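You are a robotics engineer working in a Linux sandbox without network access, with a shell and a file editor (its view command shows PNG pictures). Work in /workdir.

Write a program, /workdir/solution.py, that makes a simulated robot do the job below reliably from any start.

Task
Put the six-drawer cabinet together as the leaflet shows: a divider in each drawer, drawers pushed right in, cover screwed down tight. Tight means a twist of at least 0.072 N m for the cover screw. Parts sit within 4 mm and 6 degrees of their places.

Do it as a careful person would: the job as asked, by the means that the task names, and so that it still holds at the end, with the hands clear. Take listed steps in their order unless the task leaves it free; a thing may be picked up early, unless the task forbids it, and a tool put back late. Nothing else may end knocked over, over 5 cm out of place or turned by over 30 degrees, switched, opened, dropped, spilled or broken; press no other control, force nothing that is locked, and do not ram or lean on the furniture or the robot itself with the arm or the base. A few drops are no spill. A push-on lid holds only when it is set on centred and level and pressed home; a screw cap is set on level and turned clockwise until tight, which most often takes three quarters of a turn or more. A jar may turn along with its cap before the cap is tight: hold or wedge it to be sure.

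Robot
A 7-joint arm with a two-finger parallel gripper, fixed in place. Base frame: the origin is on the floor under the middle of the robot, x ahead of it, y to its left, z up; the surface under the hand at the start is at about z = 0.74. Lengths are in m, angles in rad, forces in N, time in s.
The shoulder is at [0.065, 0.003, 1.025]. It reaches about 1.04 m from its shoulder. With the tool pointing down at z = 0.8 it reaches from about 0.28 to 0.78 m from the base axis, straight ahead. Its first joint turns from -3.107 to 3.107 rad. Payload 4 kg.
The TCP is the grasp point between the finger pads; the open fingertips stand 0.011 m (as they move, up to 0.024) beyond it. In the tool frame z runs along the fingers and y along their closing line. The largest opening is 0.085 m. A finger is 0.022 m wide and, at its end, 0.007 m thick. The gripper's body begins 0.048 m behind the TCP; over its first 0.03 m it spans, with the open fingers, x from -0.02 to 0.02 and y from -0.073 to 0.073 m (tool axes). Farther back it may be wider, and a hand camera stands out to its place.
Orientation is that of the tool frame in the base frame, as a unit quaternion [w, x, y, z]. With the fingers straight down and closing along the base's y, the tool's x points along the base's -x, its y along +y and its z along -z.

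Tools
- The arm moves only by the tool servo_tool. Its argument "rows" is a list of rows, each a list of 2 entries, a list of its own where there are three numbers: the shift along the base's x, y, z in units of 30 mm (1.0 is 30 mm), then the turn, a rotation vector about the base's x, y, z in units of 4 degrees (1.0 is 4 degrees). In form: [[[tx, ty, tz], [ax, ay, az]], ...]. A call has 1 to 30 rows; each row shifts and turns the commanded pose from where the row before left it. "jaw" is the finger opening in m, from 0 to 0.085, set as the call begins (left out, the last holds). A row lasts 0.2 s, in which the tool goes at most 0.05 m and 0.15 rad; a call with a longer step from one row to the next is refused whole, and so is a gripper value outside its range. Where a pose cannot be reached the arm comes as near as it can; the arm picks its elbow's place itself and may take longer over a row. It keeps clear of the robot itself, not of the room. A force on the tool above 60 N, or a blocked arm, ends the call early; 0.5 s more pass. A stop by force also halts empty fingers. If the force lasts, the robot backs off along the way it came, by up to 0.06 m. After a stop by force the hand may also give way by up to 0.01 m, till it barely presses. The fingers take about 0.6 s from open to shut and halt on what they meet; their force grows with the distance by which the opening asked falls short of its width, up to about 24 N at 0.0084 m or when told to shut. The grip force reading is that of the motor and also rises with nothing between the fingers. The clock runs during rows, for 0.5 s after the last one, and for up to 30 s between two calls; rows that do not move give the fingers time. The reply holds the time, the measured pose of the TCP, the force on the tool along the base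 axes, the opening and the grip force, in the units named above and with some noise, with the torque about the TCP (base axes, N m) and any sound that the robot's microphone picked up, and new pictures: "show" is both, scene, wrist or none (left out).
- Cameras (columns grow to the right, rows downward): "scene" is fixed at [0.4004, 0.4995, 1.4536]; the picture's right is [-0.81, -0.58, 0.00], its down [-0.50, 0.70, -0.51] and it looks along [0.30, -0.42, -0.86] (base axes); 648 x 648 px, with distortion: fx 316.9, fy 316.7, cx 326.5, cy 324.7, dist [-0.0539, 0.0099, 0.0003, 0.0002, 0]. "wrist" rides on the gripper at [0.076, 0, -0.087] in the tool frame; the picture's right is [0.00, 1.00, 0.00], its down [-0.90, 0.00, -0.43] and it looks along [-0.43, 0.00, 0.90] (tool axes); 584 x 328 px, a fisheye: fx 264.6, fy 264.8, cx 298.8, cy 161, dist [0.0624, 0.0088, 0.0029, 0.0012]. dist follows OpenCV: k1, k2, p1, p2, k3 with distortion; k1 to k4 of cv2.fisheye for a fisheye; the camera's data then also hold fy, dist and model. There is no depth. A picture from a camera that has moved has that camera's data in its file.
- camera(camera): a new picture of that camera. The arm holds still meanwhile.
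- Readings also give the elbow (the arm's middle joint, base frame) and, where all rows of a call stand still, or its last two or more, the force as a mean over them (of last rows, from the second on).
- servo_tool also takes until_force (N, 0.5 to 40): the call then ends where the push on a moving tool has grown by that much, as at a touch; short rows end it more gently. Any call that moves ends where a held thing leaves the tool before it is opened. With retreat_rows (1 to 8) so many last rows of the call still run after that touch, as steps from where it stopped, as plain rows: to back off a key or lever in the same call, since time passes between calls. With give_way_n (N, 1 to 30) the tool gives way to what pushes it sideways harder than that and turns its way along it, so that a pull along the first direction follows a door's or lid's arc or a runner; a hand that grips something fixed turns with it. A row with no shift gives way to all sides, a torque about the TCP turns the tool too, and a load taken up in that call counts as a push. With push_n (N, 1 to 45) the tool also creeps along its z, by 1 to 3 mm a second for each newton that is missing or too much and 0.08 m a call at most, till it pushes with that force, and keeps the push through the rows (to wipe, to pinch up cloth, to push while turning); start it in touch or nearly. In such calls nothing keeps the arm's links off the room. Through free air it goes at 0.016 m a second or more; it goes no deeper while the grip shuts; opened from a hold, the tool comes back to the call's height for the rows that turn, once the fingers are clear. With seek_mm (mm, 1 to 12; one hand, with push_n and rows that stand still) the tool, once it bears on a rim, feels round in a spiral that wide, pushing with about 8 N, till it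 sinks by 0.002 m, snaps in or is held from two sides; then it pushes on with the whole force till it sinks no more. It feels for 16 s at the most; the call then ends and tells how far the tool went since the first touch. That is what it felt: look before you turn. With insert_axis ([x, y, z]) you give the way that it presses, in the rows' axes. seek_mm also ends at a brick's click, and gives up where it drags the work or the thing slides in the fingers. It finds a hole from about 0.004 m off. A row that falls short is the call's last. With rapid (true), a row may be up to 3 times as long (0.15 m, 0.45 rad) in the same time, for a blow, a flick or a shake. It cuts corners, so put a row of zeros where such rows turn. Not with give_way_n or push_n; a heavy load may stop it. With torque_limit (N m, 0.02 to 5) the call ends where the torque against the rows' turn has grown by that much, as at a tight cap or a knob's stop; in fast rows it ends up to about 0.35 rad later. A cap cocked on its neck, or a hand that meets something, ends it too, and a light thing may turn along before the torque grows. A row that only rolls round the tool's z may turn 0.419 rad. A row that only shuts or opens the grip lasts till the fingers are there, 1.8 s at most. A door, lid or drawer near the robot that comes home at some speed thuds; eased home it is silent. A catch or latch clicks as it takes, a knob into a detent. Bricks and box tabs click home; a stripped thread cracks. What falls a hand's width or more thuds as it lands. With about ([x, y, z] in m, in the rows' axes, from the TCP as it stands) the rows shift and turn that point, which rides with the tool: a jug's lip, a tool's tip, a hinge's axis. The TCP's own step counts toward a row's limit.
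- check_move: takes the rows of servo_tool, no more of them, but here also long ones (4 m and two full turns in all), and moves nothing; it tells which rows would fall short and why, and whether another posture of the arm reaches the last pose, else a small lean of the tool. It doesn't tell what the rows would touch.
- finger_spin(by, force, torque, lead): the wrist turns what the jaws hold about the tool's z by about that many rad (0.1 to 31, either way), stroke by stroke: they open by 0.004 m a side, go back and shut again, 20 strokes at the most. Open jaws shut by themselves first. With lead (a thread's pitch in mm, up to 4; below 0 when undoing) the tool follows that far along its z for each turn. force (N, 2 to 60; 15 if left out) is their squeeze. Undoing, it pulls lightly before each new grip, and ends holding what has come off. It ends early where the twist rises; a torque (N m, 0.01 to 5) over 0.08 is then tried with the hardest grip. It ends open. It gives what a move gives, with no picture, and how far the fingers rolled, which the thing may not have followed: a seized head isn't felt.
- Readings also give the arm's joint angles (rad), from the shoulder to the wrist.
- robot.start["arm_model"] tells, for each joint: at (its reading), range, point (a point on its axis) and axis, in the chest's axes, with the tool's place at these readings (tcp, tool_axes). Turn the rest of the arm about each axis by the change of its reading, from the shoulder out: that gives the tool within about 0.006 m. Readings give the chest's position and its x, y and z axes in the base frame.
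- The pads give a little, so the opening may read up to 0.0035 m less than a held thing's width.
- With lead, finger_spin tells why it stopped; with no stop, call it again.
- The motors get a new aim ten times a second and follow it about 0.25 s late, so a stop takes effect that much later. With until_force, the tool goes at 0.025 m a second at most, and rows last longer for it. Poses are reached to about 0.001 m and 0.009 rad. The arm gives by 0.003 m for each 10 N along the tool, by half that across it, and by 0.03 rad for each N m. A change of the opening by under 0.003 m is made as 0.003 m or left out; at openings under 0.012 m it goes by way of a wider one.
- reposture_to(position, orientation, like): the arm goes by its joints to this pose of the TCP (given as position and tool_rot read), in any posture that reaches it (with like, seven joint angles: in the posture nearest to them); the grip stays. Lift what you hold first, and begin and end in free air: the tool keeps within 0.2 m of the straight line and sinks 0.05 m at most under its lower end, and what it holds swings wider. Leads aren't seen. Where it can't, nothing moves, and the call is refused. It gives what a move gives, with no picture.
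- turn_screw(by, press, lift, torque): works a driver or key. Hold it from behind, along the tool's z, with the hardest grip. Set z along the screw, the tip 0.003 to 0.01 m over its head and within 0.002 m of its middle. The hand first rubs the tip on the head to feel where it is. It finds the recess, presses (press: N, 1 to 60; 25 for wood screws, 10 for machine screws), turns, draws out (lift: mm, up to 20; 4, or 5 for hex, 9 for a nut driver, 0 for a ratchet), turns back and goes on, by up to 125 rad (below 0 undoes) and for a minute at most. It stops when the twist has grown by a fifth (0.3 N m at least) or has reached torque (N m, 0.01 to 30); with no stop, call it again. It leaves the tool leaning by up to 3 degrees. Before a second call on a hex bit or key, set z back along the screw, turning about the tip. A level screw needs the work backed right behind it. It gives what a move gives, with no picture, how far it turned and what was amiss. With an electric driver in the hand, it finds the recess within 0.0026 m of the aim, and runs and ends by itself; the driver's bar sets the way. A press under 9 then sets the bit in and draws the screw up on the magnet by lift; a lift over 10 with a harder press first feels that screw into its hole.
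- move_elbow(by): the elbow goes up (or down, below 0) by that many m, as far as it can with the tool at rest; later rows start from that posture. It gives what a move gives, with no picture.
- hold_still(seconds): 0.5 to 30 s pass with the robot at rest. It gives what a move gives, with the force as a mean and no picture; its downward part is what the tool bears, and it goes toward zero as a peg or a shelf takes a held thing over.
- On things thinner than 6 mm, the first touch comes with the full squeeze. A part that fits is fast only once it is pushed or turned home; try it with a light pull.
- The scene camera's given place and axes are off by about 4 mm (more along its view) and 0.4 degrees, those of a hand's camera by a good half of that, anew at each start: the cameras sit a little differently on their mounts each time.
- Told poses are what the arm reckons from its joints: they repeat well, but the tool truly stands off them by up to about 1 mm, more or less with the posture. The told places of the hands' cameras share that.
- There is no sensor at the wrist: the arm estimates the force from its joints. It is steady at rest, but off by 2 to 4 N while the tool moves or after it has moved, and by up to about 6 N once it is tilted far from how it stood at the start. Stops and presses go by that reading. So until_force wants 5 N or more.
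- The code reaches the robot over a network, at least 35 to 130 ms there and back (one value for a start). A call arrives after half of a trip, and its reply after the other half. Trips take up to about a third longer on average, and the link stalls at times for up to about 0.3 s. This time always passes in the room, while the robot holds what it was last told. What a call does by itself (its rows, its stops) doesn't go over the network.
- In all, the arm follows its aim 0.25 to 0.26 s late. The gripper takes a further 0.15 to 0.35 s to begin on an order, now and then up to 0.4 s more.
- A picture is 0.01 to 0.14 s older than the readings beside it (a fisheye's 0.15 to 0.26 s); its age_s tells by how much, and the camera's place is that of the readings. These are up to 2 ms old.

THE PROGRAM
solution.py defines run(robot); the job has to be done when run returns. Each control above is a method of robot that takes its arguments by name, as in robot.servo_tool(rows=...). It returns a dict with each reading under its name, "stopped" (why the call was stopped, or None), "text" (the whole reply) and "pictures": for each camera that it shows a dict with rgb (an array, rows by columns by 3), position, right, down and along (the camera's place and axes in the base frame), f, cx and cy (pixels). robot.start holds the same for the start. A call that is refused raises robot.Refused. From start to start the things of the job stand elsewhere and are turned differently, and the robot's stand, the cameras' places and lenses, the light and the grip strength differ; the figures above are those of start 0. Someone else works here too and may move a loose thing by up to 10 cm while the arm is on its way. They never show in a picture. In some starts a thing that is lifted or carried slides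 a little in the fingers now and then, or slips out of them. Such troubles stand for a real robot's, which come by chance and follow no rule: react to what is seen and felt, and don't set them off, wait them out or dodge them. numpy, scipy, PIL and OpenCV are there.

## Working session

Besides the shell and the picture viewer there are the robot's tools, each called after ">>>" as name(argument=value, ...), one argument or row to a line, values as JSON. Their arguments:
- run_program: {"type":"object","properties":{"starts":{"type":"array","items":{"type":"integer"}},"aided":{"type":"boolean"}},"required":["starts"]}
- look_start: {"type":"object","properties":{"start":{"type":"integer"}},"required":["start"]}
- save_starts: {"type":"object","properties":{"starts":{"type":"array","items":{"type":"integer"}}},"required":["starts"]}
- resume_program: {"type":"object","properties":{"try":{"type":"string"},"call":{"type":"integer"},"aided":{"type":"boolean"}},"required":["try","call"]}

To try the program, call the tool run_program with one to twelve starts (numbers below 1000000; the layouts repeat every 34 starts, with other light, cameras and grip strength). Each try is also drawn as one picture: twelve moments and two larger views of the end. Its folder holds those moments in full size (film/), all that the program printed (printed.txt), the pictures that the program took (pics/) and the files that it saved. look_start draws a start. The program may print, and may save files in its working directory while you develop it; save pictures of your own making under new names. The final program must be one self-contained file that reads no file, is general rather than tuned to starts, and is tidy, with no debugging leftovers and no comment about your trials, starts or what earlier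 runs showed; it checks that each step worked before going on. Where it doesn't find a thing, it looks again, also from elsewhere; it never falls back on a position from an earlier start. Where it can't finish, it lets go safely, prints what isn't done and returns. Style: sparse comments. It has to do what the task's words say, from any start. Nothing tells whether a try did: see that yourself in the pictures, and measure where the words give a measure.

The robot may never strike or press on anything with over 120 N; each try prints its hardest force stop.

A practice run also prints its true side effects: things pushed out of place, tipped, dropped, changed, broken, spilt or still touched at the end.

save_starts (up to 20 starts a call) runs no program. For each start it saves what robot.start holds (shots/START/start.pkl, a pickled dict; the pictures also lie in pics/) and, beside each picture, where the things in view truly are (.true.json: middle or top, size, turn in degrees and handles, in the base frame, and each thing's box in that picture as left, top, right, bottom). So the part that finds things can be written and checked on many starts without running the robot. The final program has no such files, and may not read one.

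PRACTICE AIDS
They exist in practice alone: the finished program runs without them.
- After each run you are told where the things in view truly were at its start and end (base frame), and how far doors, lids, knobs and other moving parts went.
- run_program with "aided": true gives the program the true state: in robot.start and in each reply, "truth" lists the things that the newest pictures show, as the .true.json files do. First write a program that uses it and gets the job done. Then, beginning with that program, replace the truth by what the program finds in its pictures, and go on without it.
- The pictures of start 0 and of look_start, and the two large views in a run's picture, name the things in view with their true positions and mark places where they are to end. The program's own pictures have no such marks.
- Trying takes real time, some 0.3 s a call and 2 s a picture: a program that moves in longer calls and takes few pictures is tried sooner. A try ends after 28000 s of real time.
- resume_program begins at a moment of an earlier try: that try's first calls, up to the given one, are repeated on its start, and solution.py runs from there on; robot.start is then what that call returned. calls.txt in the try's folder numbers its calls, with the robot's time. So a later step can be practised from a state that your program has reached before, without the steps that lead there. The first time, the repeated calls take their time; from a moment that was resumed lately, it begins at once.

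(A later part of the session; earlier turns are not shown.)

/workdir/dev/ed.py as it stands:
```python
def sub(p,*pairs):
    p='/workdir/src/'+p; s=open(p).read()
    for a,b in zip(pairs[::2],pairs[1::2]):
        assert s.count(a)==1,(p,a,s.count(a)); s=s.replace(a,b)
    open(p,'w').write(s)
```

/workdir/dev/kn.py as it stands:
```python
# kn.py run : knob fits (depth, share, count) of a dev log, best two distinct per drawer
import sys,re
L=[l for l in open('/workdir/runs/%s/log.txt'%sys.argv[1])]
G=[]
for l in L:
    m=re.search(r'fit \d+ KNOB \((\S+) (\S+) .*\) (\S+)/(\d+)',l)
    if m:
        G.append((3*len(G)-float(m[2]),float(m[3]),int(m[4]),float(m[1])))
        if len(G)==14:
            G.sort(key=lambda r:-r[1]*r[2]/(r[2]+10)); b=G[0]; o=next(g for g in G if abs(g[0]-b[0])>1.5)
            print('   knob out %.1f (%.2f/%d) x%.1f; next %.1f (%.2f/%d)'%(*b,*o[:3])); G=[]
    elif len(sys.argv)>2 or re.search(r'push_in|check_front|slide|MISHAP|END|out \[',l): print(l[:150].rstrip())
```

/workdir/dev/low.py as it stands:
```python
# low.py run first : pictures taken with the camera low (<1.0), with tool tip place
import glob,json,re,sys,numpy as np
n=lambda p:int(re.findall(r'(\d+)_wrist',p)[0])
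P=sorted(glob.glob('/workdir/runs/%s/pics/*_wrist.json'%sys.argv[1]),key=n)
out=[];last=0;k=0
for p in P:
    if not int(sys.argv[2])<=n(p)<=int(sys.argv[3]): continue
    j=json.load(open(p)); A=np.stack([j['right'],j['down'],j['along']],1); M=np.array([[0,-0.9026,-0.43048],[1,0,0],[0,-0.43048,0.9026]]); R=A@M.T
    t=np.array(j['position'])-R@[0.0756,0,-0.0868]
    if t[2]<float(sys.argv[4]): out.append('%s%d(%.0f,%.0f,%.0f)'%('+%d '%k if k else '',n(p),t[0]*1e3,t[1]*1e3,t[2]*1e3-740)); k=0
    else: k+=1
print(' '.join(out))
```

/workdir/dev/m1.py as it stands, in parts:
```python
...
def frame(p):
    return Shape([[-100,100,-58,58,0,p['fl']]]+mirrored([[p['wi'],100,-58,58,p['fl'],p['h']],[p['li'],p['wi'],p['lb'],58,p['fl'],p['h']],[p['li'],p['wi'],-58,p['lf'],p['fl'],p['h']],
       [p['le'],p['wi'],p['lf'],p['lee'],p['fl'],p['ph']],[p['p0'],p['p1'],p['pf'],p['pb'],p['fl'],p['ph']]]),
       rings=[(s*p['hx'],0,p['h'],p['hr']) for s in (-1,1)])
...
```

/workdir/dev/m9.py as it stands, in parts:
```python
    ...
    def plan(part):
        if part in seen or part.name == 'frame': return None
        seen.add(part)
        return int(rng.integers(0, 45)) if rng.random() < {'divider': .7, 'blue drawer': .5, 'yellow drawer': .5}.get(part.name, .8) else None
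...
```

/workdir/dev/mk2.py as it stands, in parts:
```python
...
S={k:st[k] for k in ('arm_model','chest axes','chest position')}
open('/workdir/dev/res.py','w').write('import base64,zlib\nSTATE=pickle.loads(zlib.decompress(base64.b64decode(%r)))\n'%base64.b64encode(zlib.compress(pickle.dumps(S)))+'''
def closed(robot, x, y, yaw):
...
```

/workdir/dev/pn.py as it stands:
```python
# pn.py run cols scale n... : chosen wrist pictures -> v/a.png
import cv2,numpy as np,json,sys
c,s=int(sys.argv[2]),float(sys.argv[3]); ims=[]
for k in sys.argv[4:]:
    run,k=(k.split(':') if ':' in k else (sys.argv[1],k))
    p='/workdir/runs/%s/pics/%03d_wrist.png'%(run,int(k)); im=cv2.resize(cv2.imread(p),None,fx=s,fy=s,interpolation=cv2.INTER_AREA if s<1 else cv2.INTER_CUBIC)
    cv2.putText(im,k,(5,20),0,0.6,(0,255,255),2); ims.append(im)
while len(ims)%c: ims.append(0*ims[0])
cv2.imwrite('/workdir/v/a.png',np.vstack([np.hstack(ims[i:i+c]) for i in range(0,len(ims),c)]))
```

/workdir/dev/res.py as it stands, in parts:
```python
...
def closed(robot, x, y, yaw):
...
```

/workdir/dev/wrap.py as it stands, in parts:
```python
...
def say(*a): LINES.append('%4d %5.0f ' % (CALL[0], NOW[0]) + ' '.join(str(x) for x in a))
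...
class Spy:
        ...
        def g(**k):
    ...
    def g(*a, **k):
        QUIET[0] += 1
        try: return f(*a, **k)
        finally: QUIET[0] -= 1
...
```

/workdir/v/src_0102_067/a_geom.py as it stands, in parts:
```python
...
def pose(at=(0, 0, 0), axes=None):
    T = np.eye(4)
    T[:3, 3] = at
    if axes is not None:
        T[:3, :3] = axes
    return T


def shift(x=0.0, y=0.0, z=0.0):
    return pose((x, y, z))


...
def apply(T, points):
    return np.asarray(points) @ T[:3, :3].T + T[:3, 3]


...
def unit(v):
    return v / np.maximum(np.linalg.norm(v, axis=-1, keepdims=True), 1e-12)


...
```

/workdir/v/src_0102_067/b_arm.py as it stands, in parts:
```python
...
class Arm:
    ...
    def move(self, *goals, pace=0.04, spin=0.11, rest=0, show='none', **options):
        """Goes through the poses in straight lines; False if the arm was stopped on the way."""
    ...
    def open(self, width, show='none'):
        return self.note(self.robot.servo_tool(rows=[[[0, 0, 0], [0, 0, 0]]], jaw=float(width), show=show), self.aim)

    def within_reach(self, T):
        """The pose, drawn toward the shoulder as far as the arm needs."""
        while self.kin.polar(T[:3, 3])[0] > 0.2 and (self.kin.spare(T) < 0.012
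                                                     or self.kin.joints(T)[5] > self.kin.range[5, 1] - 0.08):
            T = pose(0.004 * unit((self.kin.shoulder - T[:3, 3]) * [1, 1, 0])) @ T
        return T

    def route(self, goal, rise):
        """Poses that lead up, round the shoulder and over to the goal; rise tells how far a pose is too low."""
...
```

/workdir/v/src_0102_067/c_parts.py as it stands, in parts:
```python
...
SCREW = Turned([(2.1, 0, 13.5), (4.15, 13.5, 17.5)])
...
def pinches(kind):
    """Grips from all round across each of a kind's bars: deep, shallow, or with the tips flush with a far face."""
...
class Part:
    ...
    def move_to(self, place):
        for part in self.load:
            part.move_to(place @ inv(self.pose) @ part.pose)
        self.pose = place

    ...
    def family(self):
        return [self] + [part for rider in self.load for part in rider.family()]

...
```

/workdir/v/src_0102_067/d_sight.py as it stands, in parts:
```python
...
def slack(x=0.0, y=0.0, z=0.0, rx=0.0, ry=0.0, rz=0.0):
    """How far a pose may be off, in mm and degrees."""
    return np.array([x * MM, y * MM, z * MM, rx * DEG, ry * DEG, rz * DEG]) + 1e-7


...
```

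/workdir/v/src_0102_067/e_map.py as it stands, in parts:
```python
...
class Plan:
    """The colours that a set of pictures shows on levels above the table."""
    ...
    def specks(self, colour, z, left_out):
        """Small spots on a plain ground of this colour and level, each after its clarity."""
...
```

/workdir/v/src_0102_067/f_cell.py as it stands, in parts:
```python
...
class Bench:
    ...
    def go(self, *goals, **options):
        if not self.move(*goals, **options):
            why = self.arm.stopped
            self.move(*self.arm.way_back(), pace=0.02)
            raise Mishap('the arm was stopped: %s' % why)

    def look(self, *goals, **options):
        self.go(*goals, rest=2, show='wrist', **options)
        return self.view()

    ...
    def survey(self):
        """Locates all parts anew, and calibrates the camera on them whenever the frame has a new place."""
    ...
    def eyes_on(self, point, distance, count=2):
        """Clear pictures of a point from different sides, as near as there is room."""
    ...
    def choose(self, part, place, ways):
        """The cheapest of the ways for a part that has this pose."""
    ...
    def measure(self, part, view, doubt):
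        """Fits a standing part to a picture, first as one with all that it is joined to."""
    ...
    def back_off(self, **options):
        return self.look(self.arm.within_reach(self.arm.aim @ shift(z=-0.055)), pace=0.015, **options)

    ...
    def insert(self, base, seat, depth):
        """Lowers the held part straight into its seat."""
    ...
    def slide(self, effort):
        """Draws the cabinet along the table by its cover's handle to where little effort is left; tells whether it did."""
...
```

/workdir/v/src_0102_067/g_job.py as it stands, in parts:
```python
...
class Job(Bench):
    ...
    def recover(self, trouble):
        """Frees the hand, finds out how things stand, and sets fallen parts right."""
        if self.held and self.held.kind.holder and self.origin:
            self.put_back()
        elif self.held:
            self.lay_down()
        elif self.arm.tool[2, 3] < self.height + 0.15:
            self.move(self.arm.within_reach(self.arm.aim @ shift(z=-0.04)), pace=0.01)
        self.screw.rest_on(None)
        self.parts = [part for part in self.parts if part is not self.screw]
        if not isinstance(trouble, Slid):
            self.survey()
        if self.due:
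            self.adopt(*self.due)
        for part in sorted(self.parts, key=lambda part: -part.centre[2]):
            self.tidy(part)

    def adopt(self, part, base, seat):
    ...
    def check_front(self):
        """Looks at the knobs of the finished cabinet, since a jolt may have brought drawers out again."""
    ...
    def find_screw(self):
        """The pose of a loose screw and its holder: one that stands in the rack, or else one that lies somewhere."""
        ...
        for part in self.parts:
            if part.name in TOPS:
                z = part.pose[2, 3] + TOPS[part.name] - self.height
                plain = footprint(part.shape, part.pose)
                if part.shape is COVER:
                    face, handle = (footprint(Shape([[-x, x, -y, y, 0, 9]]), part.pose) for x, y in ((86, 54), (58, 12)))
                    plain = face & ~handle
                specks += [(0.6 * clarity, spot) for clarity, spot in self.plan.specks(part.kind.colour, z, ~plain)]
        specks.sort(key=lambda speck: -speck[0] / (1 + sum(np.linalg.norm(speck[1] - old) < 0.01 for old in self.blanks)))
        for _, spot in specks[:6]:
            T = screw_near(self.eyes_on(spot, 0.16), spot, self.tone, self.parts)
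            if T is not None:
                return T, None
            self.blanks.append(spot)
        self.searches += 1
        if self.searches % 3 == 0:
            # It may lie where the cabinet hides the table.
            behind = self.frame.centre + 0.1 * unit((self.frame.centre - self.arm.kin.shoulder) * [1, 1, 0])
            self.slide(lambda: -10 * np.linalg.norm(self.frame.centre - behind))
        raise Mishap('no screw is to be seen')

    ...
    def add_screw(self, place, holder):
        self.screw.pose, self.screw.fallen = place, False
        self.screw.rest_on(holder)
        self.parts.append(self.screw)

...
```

View /workdir/v/a.png

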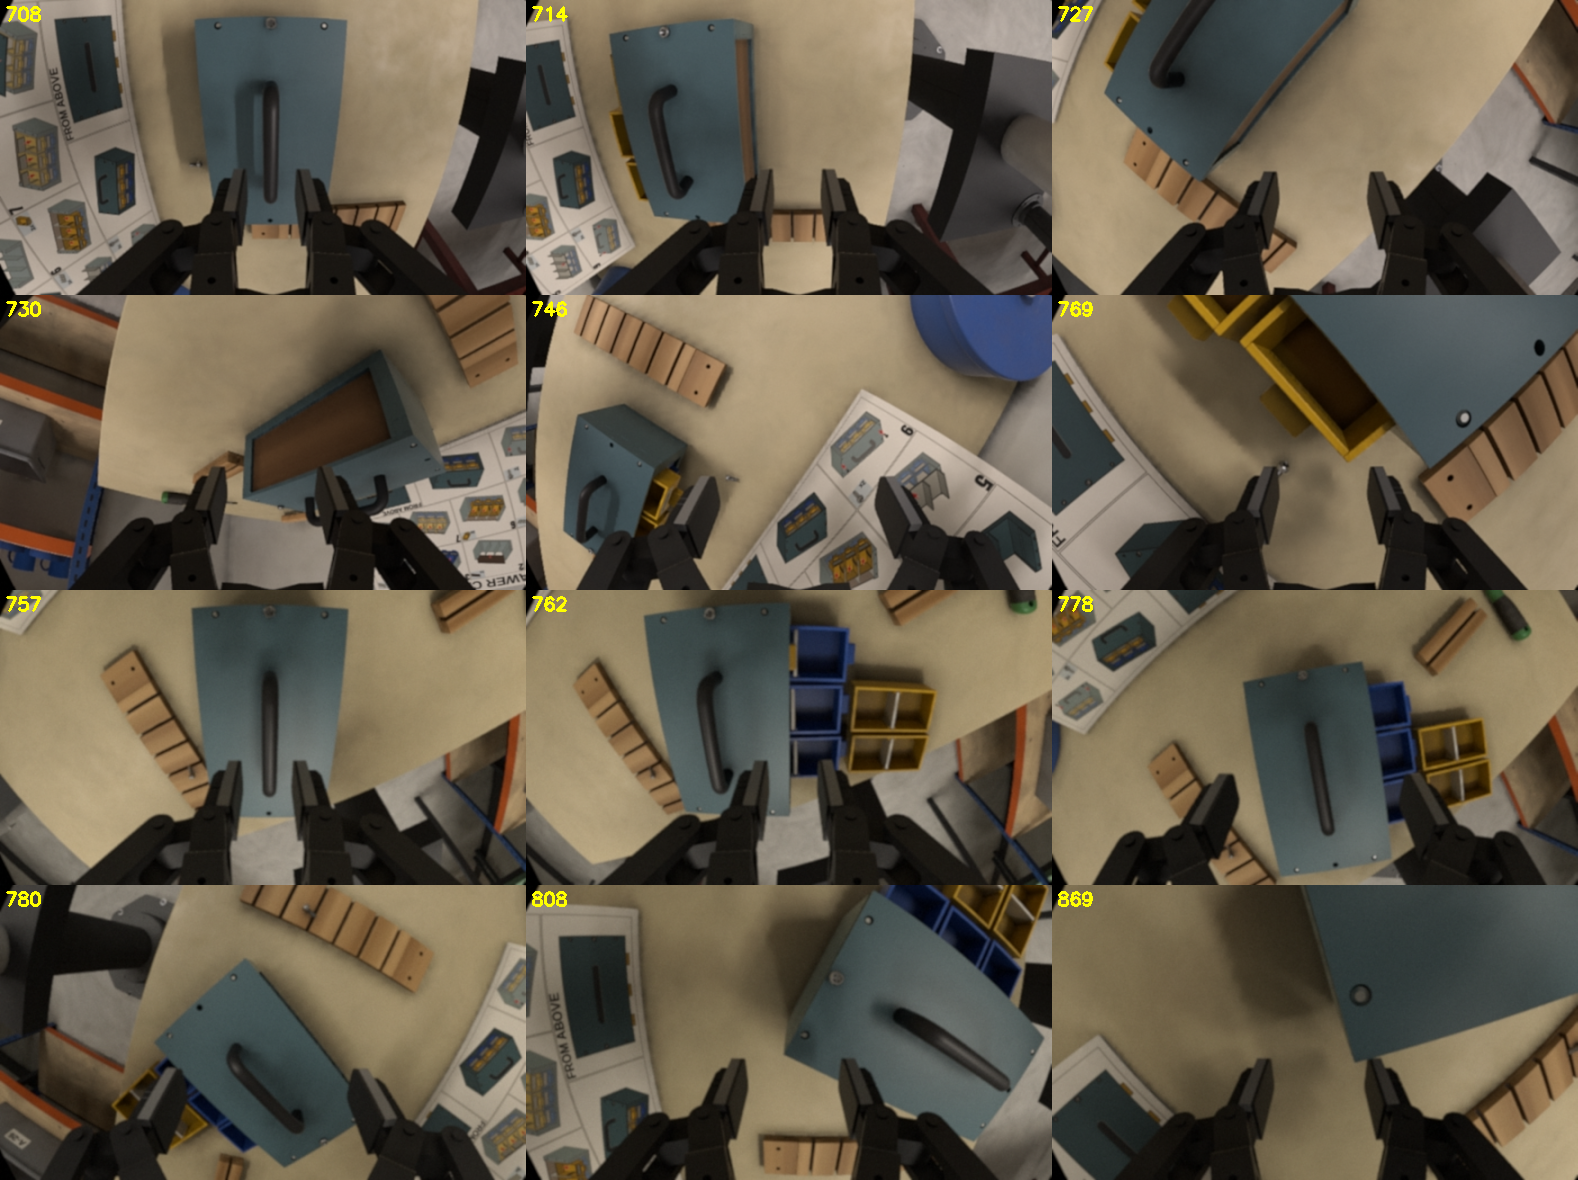

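```bash
cd /workdir
cat > /tmp/e6.py <<'EOF'
import sys; sys.path.insert(0,'/workdir/dev')
from ed import sub
sub('g_job.py',
"""        self.survey()
        taken = np.any(""","""        self.survey()
        if self.searches:
            # It may lie where the cabinet hides the table from afar.
            sides = apply(self.frame.pose, [(0.12, 0, 0), (0, 0.08, 0), (-0.12, 0, 0), (0, -0.08, 0)])
            self.plan = Plan(sum((self.eyes_on(side, 0.3) for side in sides), self.plan.views), self.height, self.tone)
        taken = np.any(""",
"""        specks.sort(key=lambda speck: -speck[0] / (1 + sum(np.linalg.norm(speck[1] - old) < 0.01 for old in self.blanks)))
""","""        specks.sort(key=lambda speck: -speck[0] / 2.5 ** sum(np.linalg.norm(speck[1] - old) < 0.01 for old in self.blanks))
""",
"""        if self.searches % 3 == 0:
            # It may lie where the cabinet hides the table.
            behind = self.frame.centre + 0.1 * unit((self.frame.centre - self.arm.kin.shoulder) * [1, 1, 0])
            self.slide(lambda: -10 * np.linalg.norm(self.frame.centre - behind))
""","")
EOF
python /tmp/e6.py
cat > dev/m23.py <<'EOF'
def MAIN(robot):
    J, C, holes, put = closed(robot, 0.571, -0.048, 87)
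    J.move(shift(z=0.03) @ J.arm.aim, pace=0.008)
    J.tight = [put(Part('screw'), C, shift(-0.094, 0, 0.007) @ shift(z=-0.0135))]
    J.parts = J.frame.family(); J.survey(); J.searches = 1
    try:
        T, h = J.find_screw(); say('FOUND', apply(T, SCREW.centre)); J.add_screw(T, h)
        say('pick cost', min(J.choose(J.screw, T, [(g.cost, g, None)])[0] for g in pinches(J.screw.kind)))
    except Mishap as e: say('no', e)
    def tr(): return [(t['name'][:12], np.round(np.array(t['centre']) * 1e3).tolist()) for t in TRUTH[0] if 'frame' in t['name'] or 'cover' in t['name'] and 'screw' not in t['name']]
    for step, n in (((-0.01, 0, 0), 5), ((0, 0.004, 0), 4)):
        cost, grip, _ = J.choose(C, C.pose, [(g.cost, g, None) for g in C.kind.grips])
        view = J.look(*J.route(J.arm.within_reach(C.pose @ grip.pose @ shift(z=-0.055))), jaw=grip.opening)
        J.measure(J.frame, view, slack(5, 5, 0.5, rz=3))
        J.go(C.pose @ grip.pose @ shift(z=-0.03), C.pose @ grip.pose, pace=0.005, until_force=8)
        J.arm.open(0, 'both'); say('gripped', J.arm.width, J.arm.force, J.arm.tool[:3, 3], tr()); p0 = J.arm.tool[:3, 3].copy()
        for i in range(n):
            J.move(pose(J.frame.pose[:3, :3] @ step) @ J.arm.aim, pace=0.004, rest=2, until_force=25, show='both')
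            say('drag', ((J.arm.tool[:3, 3] - p0) * 1e3).round(1), J.arm.force, J.arm.width, tr())
        if step[1]: J.move(pose(p0 - J.arm.tool[:3, 3]) @ J.arm.aim, pace=0.002, rest=2, until_force=25)
        else: J.frame.move_to(pose((J.arm.tool[:3, 3] - p0) * [1, 1, 0]) @ J.frame.pose)
        J.arm.open(grip.opening); J.measure(J.frame, J.back_off(), slack(7, 7, 0.5, rz=3))
        J.check_front()
EOF
python dev/mk2.py 69 dev/m23.py; V=0 ./build.sh dev dev/res.py
```

```text
2450 solution.py
```

>>> resume_program(
  try="067_start69",
  call=491,
  aided=true,
)

```text
start 69: the program ran to its end; ended at 1635 s after 80 calls; force stops 0; side effects: none; picture: runs/068_start69/film.png
truly, at the start (base frame, m): cabinet frame middle [0.571, -0.048, 0.786], turned 87.0 degrees; cabinet back panel middle [0.5, -0.283, 0.78], turned -92.0 degrees; cabinet shelf middle [0.632, -0.304, 0.758], turned -58.0 degrees; blue plastic drawer middle [0.42, 0.225, 0.756], turned -84.0 degrees; white divider middle [0.378, 0.138, 0.758], turned -92.0 degrees; blue plastic drawer middle [0.418, 0.411, 0.756], turned -57.0 degrees; white divider middle [0.412, 0.137, 0.758], turned -92.0 degrees; blue plastic drawer middle [0.572, 0.297, 0.756], turned -96.0 degrees; white divider middle [0.446, 0.136, 0.758], turned -92.0 degrees; yellow plastic drawer middle [0.403, 0.301, 0.756], turned -92.0 degrees; white divider middle [0.48, 0.135, 0.758], turned -92.0 degrees; yellow plastic drawer middle [0.569, 0.218, 0.756], turned -90.0 degrees; white divider middle [0.514, 0.134, 0.758], turned -92.0 degrees; yellow plastic drawer middle [0.597, 0.446, 0.756], turned 100.0 degrees; white divider middle [0.548, 0.133, 0.758], turned -92.0 degrees; cabinet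 cover middle [0.377, -0.164, 0.762], turned -107.0 degrees
truly, at the end (base frame, m): cabinet frame middle [0.572, -0.089, 0.786], turned 88.0 degrees; cabinet back panel middle [0.52, -0.087, 0.791], turned -92.0 degrees; cabinet cover middle [0.572, -0.089, 0.848], turned -92.0 degrees; cover screw middle [0.569, -0.183, 0.827], turned -45.0 degrees; cover screw middle [0.677, 0.027, 0.743], turned 65.0 degrees; slotted panel block middle [0.5, -0.283, 0.75], turned -92.0 degrees; slotted divider block middle [0.483, 0.135, 0.747], turned -92.0 degrees; leaflet middle [0.85, -0.002, 0.873], turned -94.0 degrees; green screwdriver middle [0.556, -0.499, 0.755], turned 15.0 degrees
pped: %s' % why) <run_path>.Mishap: the arm was stopped: it fell short
```

```bash
cd /workdir; python dev/kn.py 068_start69 all | grep -v "fit " | cut -c1-330 | tail -60
```

```text
  16  1370 calibrate (-0.7 -0.5 -1.4 | -0.1 -0.2 -0.0) 0.7396
  16  1370    facing None 0.53
  16  1370 found frame 0.54(572,-49,88) rack 0.64(462,135,-92) stand 0.70(500,-284,88)
  16  1370 find_screw
  31  1417 found frame 0.70(572,-47,88) rack 0.84(462,137,-92) stand 0.77(501,-282,88)
  44  1480 specks table [(5.1, 0.612, 0.15), (5.0, 0.48, -0.51), (5.0, 0.612, 0.126), (4.8, 0.676, 0.026), (3.6, 0.5, -0.51), (3.5, 0.528, -0.346)]
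  44  1480 specks teal []
  44  1480 specks wood [(4.5, 0.444, 0.118), (4.4, 0.444, 0.162), (4.1, 0.376, 0.17), (4.1, 0.444, 0.13), (3.9, 0.476, 0.166), (3.9, 0.544, 0.166)]
  44  1480 specks wood [(2.7, 0.5, -0.258), (2.7, 0.5, -0.242), (2.4, 0.5, -0.218), (2.3, 0.524, -0.218), (1.8, 0.524, -0.238)]
  48  1506    lying [0.6135, 0.1358] -89 0.35 0.63
  52  1526    lying [0.4694, -0.5199] 74 0.29 0.55
  56  1545    lying [0.6123, 0.1151] -89 0.42 0.73
  60  1568    lying [0.6773, 0.025] -161 0.66 0.82
  64  1588    lying [0.4899, -0.4947] 33 0.26 0.67
  68  1609    lying [0.5219, -0.3316] 85 0.41 0.74
  68  1609   MISHAP in find_screw no screw is to be seen
  68  1609 no no screw is to be seen
  72  1622 gripped 0.0118 [-1.7 -1.3  2.7] [ 0.5718 -0.0567  0.8751] [('cabinet fram', [572.0, -49.0, 786.0]), ('cabinet cove', [572.0, -48.0, 848.0])
  73  1624 drag [-0.5 -0.7  0. ] [-3.6 11.6  3.1] 0.0118 [('cabinet fram', [572.0, -49.0, 786.0]), ('cabinet cove', [572.0, -49.0, 848.0])]
  74  1625 drag [  0.1 -12.6   0.1] [-2.9  8.8  1.5] 0.0118 [('cabinet fram', [572.0, -61.0, 786.0]), ('cabinet cove', [572.0, -60.0, 848.0])]
  75  1627 drag [  0.5 -20.2  -0.1] [-1.  11.9  3.3] 0.0118 [('cabinet fram', [572.0, -68.0, 786.0]), ('cabinet cove', [572.0, -68.0, 848.0])]
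  76  1628 drag [  0.1 -33.3   0.1] [0.2 8.5 2.6] 0.0118 [('cabinet fram', [572.0, -81.0, 786.0]), ('cabinet cove', [572.0, -81.0, 848.0])]
  77  1630 drag [ -0.5 -41.4   0. ] [ 1.5 10.8  1.8] 0.0118 [('cabinet fram', [572.0, -89.0, 786.0]), ('cabinet cove', [572.0, -89.0, 848.0])]
  80  1635 END  File "solution.py", line 1606, in back_off return self.look(self.arm.within_reach(self.arm.aim @ shift(z=-0.055)), pace=0.015, **optio
  80  1635 cpu 23 MB 272
```

```bash
cd /workdir && ls runs | tail -20 && wc -l src/*.py && grep -n "def screw_near" -A48 src/d_sight.py
```

```text
060_start64
061_start64
062_start66
063_start66
064_start66
065_start64
066_start66
067_start65
067_start67
067_start68
067_start69
067_start70
067_start71
067_start72
067_start73
067_start74
067_start75
067_start76
067_start77
068_start69
   203 src/a_geom.py
   156 src/b_arm.py
   230 src/c_parts.py
   462 src/d_sight.py
   128 src/e_map.py
   712 src/f_cell.py
   368 src/g_job.py
  2259 total
278:def screw_near(views, spot, table, parts):
279-    """The pose of a screw that lies or stands near a spot on a plain level; None if the pictures show something else."""
280-    T, share, match = lying_screw(views, spot, table, parts)
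281-    foot = shift(*apply(T, SCREW.centre)[:2], spot[2])
282-    for stance in (foot, foot @ shift(z=0.0175) @ DOWN):
283-        standing, borne, count = fit(SCREW, stance, views, slack(7, 7, 0), pose(spot), parts)
284-        if borne > share + 0.1 and count > 40:
285-            T, share = standing, borne
286-    metal, beside = [], []
287-    for view in views:
288-        grey = view.likeness('grey', table)
289-        metal.append(grey[view.cells(view.project(apply(T, np.linspace(0.002, 0.016, 8)[:, None] * UP)))].mean())
290-        angles = np.arange(120) * 3 * DEG
291-        circle = np.c_[np.cos(angles), np.sin(angles)] @ view.camera[:3, :2].T
292-        rings = apply(T, SCREW.centre) + np.arange(15, 28, 3)[:, None, None] * MM * circle
293-        beside.append(np.median(((grey > 0) & (view.ground(41)[1] > 0.12))[view.cells(view.project(rings))].sum(1)))
294-    # Metal that goes on beyond a screw's length may be the shaft of a tool.
295-    return T if max(metal) > 0.2 and match + share > (1.13 if min(beside) < 2 else 1.28) else None
296-
297-
298-def support(shape, T, views, others=()):
299-    """The share of the outline that the pictures bear out; a middling one if little of it is seen."""
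300-    sets = [Edges(view, shape, T, others, 2) for view in views]
301-    return (sum(edges.match(0.8) for edges in sets) + 3) / (sum(edges.worth.sum() for edges in sets) + 10)
302-
303-
304-def facing(shape, T, views, others=()):
305-    """By how much the pictures favour the pose over the same turned about."""
306-    return support(shape.marks(), T, views, others) - support(shape.marks(), T @ ABOUT, views, others)
307-
308-
309-def calibrate(views, known, mount, height):
310-    """Adjusts the camera's mount, the table's height, the parts' poses and the arm's small errors to one another."""
311-    pairs, parts = [], [part for part in known if not part.base]
312-    for (i, view), (j, part) in itertools.product(enumerate(views), enumerate(parts)):
313-        others = [other for other in known if other is not part]
314-        if view.shows(apply(part.pose, part.shape.corners)).sum() >= 4:
315-            T, share, count = fit(part.shape, part.pose, [view], slack(9, 9, 4, rz=4), others=others)
316-            if share > 0.35 and count > 60:
317-                pairs.append((i, j, T, others))
318-    doubt = np.concatenate([slack(3, 3, 3, 0.3, 0.3, 0.3), [0.5 * MM]]
319-                           + [slack(0.4, 0.4, 0.4, 0.04, 0.04, 0.04)] * len(views) + [slack(30, 30, 0, rz=20)] * len(parts))
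320-    state, tools, places = np.zeros(len(doubt)), [view.tool for view in views], [part.pose for part in parts]
321-    sets = [Edges(views[i], parts[j].shape, T, others, 2) for i, j, T, others in pairs]
322-    pads = [Edges(view, PADS, fit(PADS, view.tool, [view], slack(5, 5, 8))[0], (), 2) for view in views[::2]]
323-    for spread in (8, 3, 1.5, 1.0, 0.7, 0.7):
324-        if spread < 1.5:
325-            sets = [Edges(views[i], parts[j].shape, parts[j].pose, others, 2 * spread) for i, j, _, others in pairs]
326-        normal, pull = np.diag(1 / doubt ** 2), -state / doubt ** 2
```

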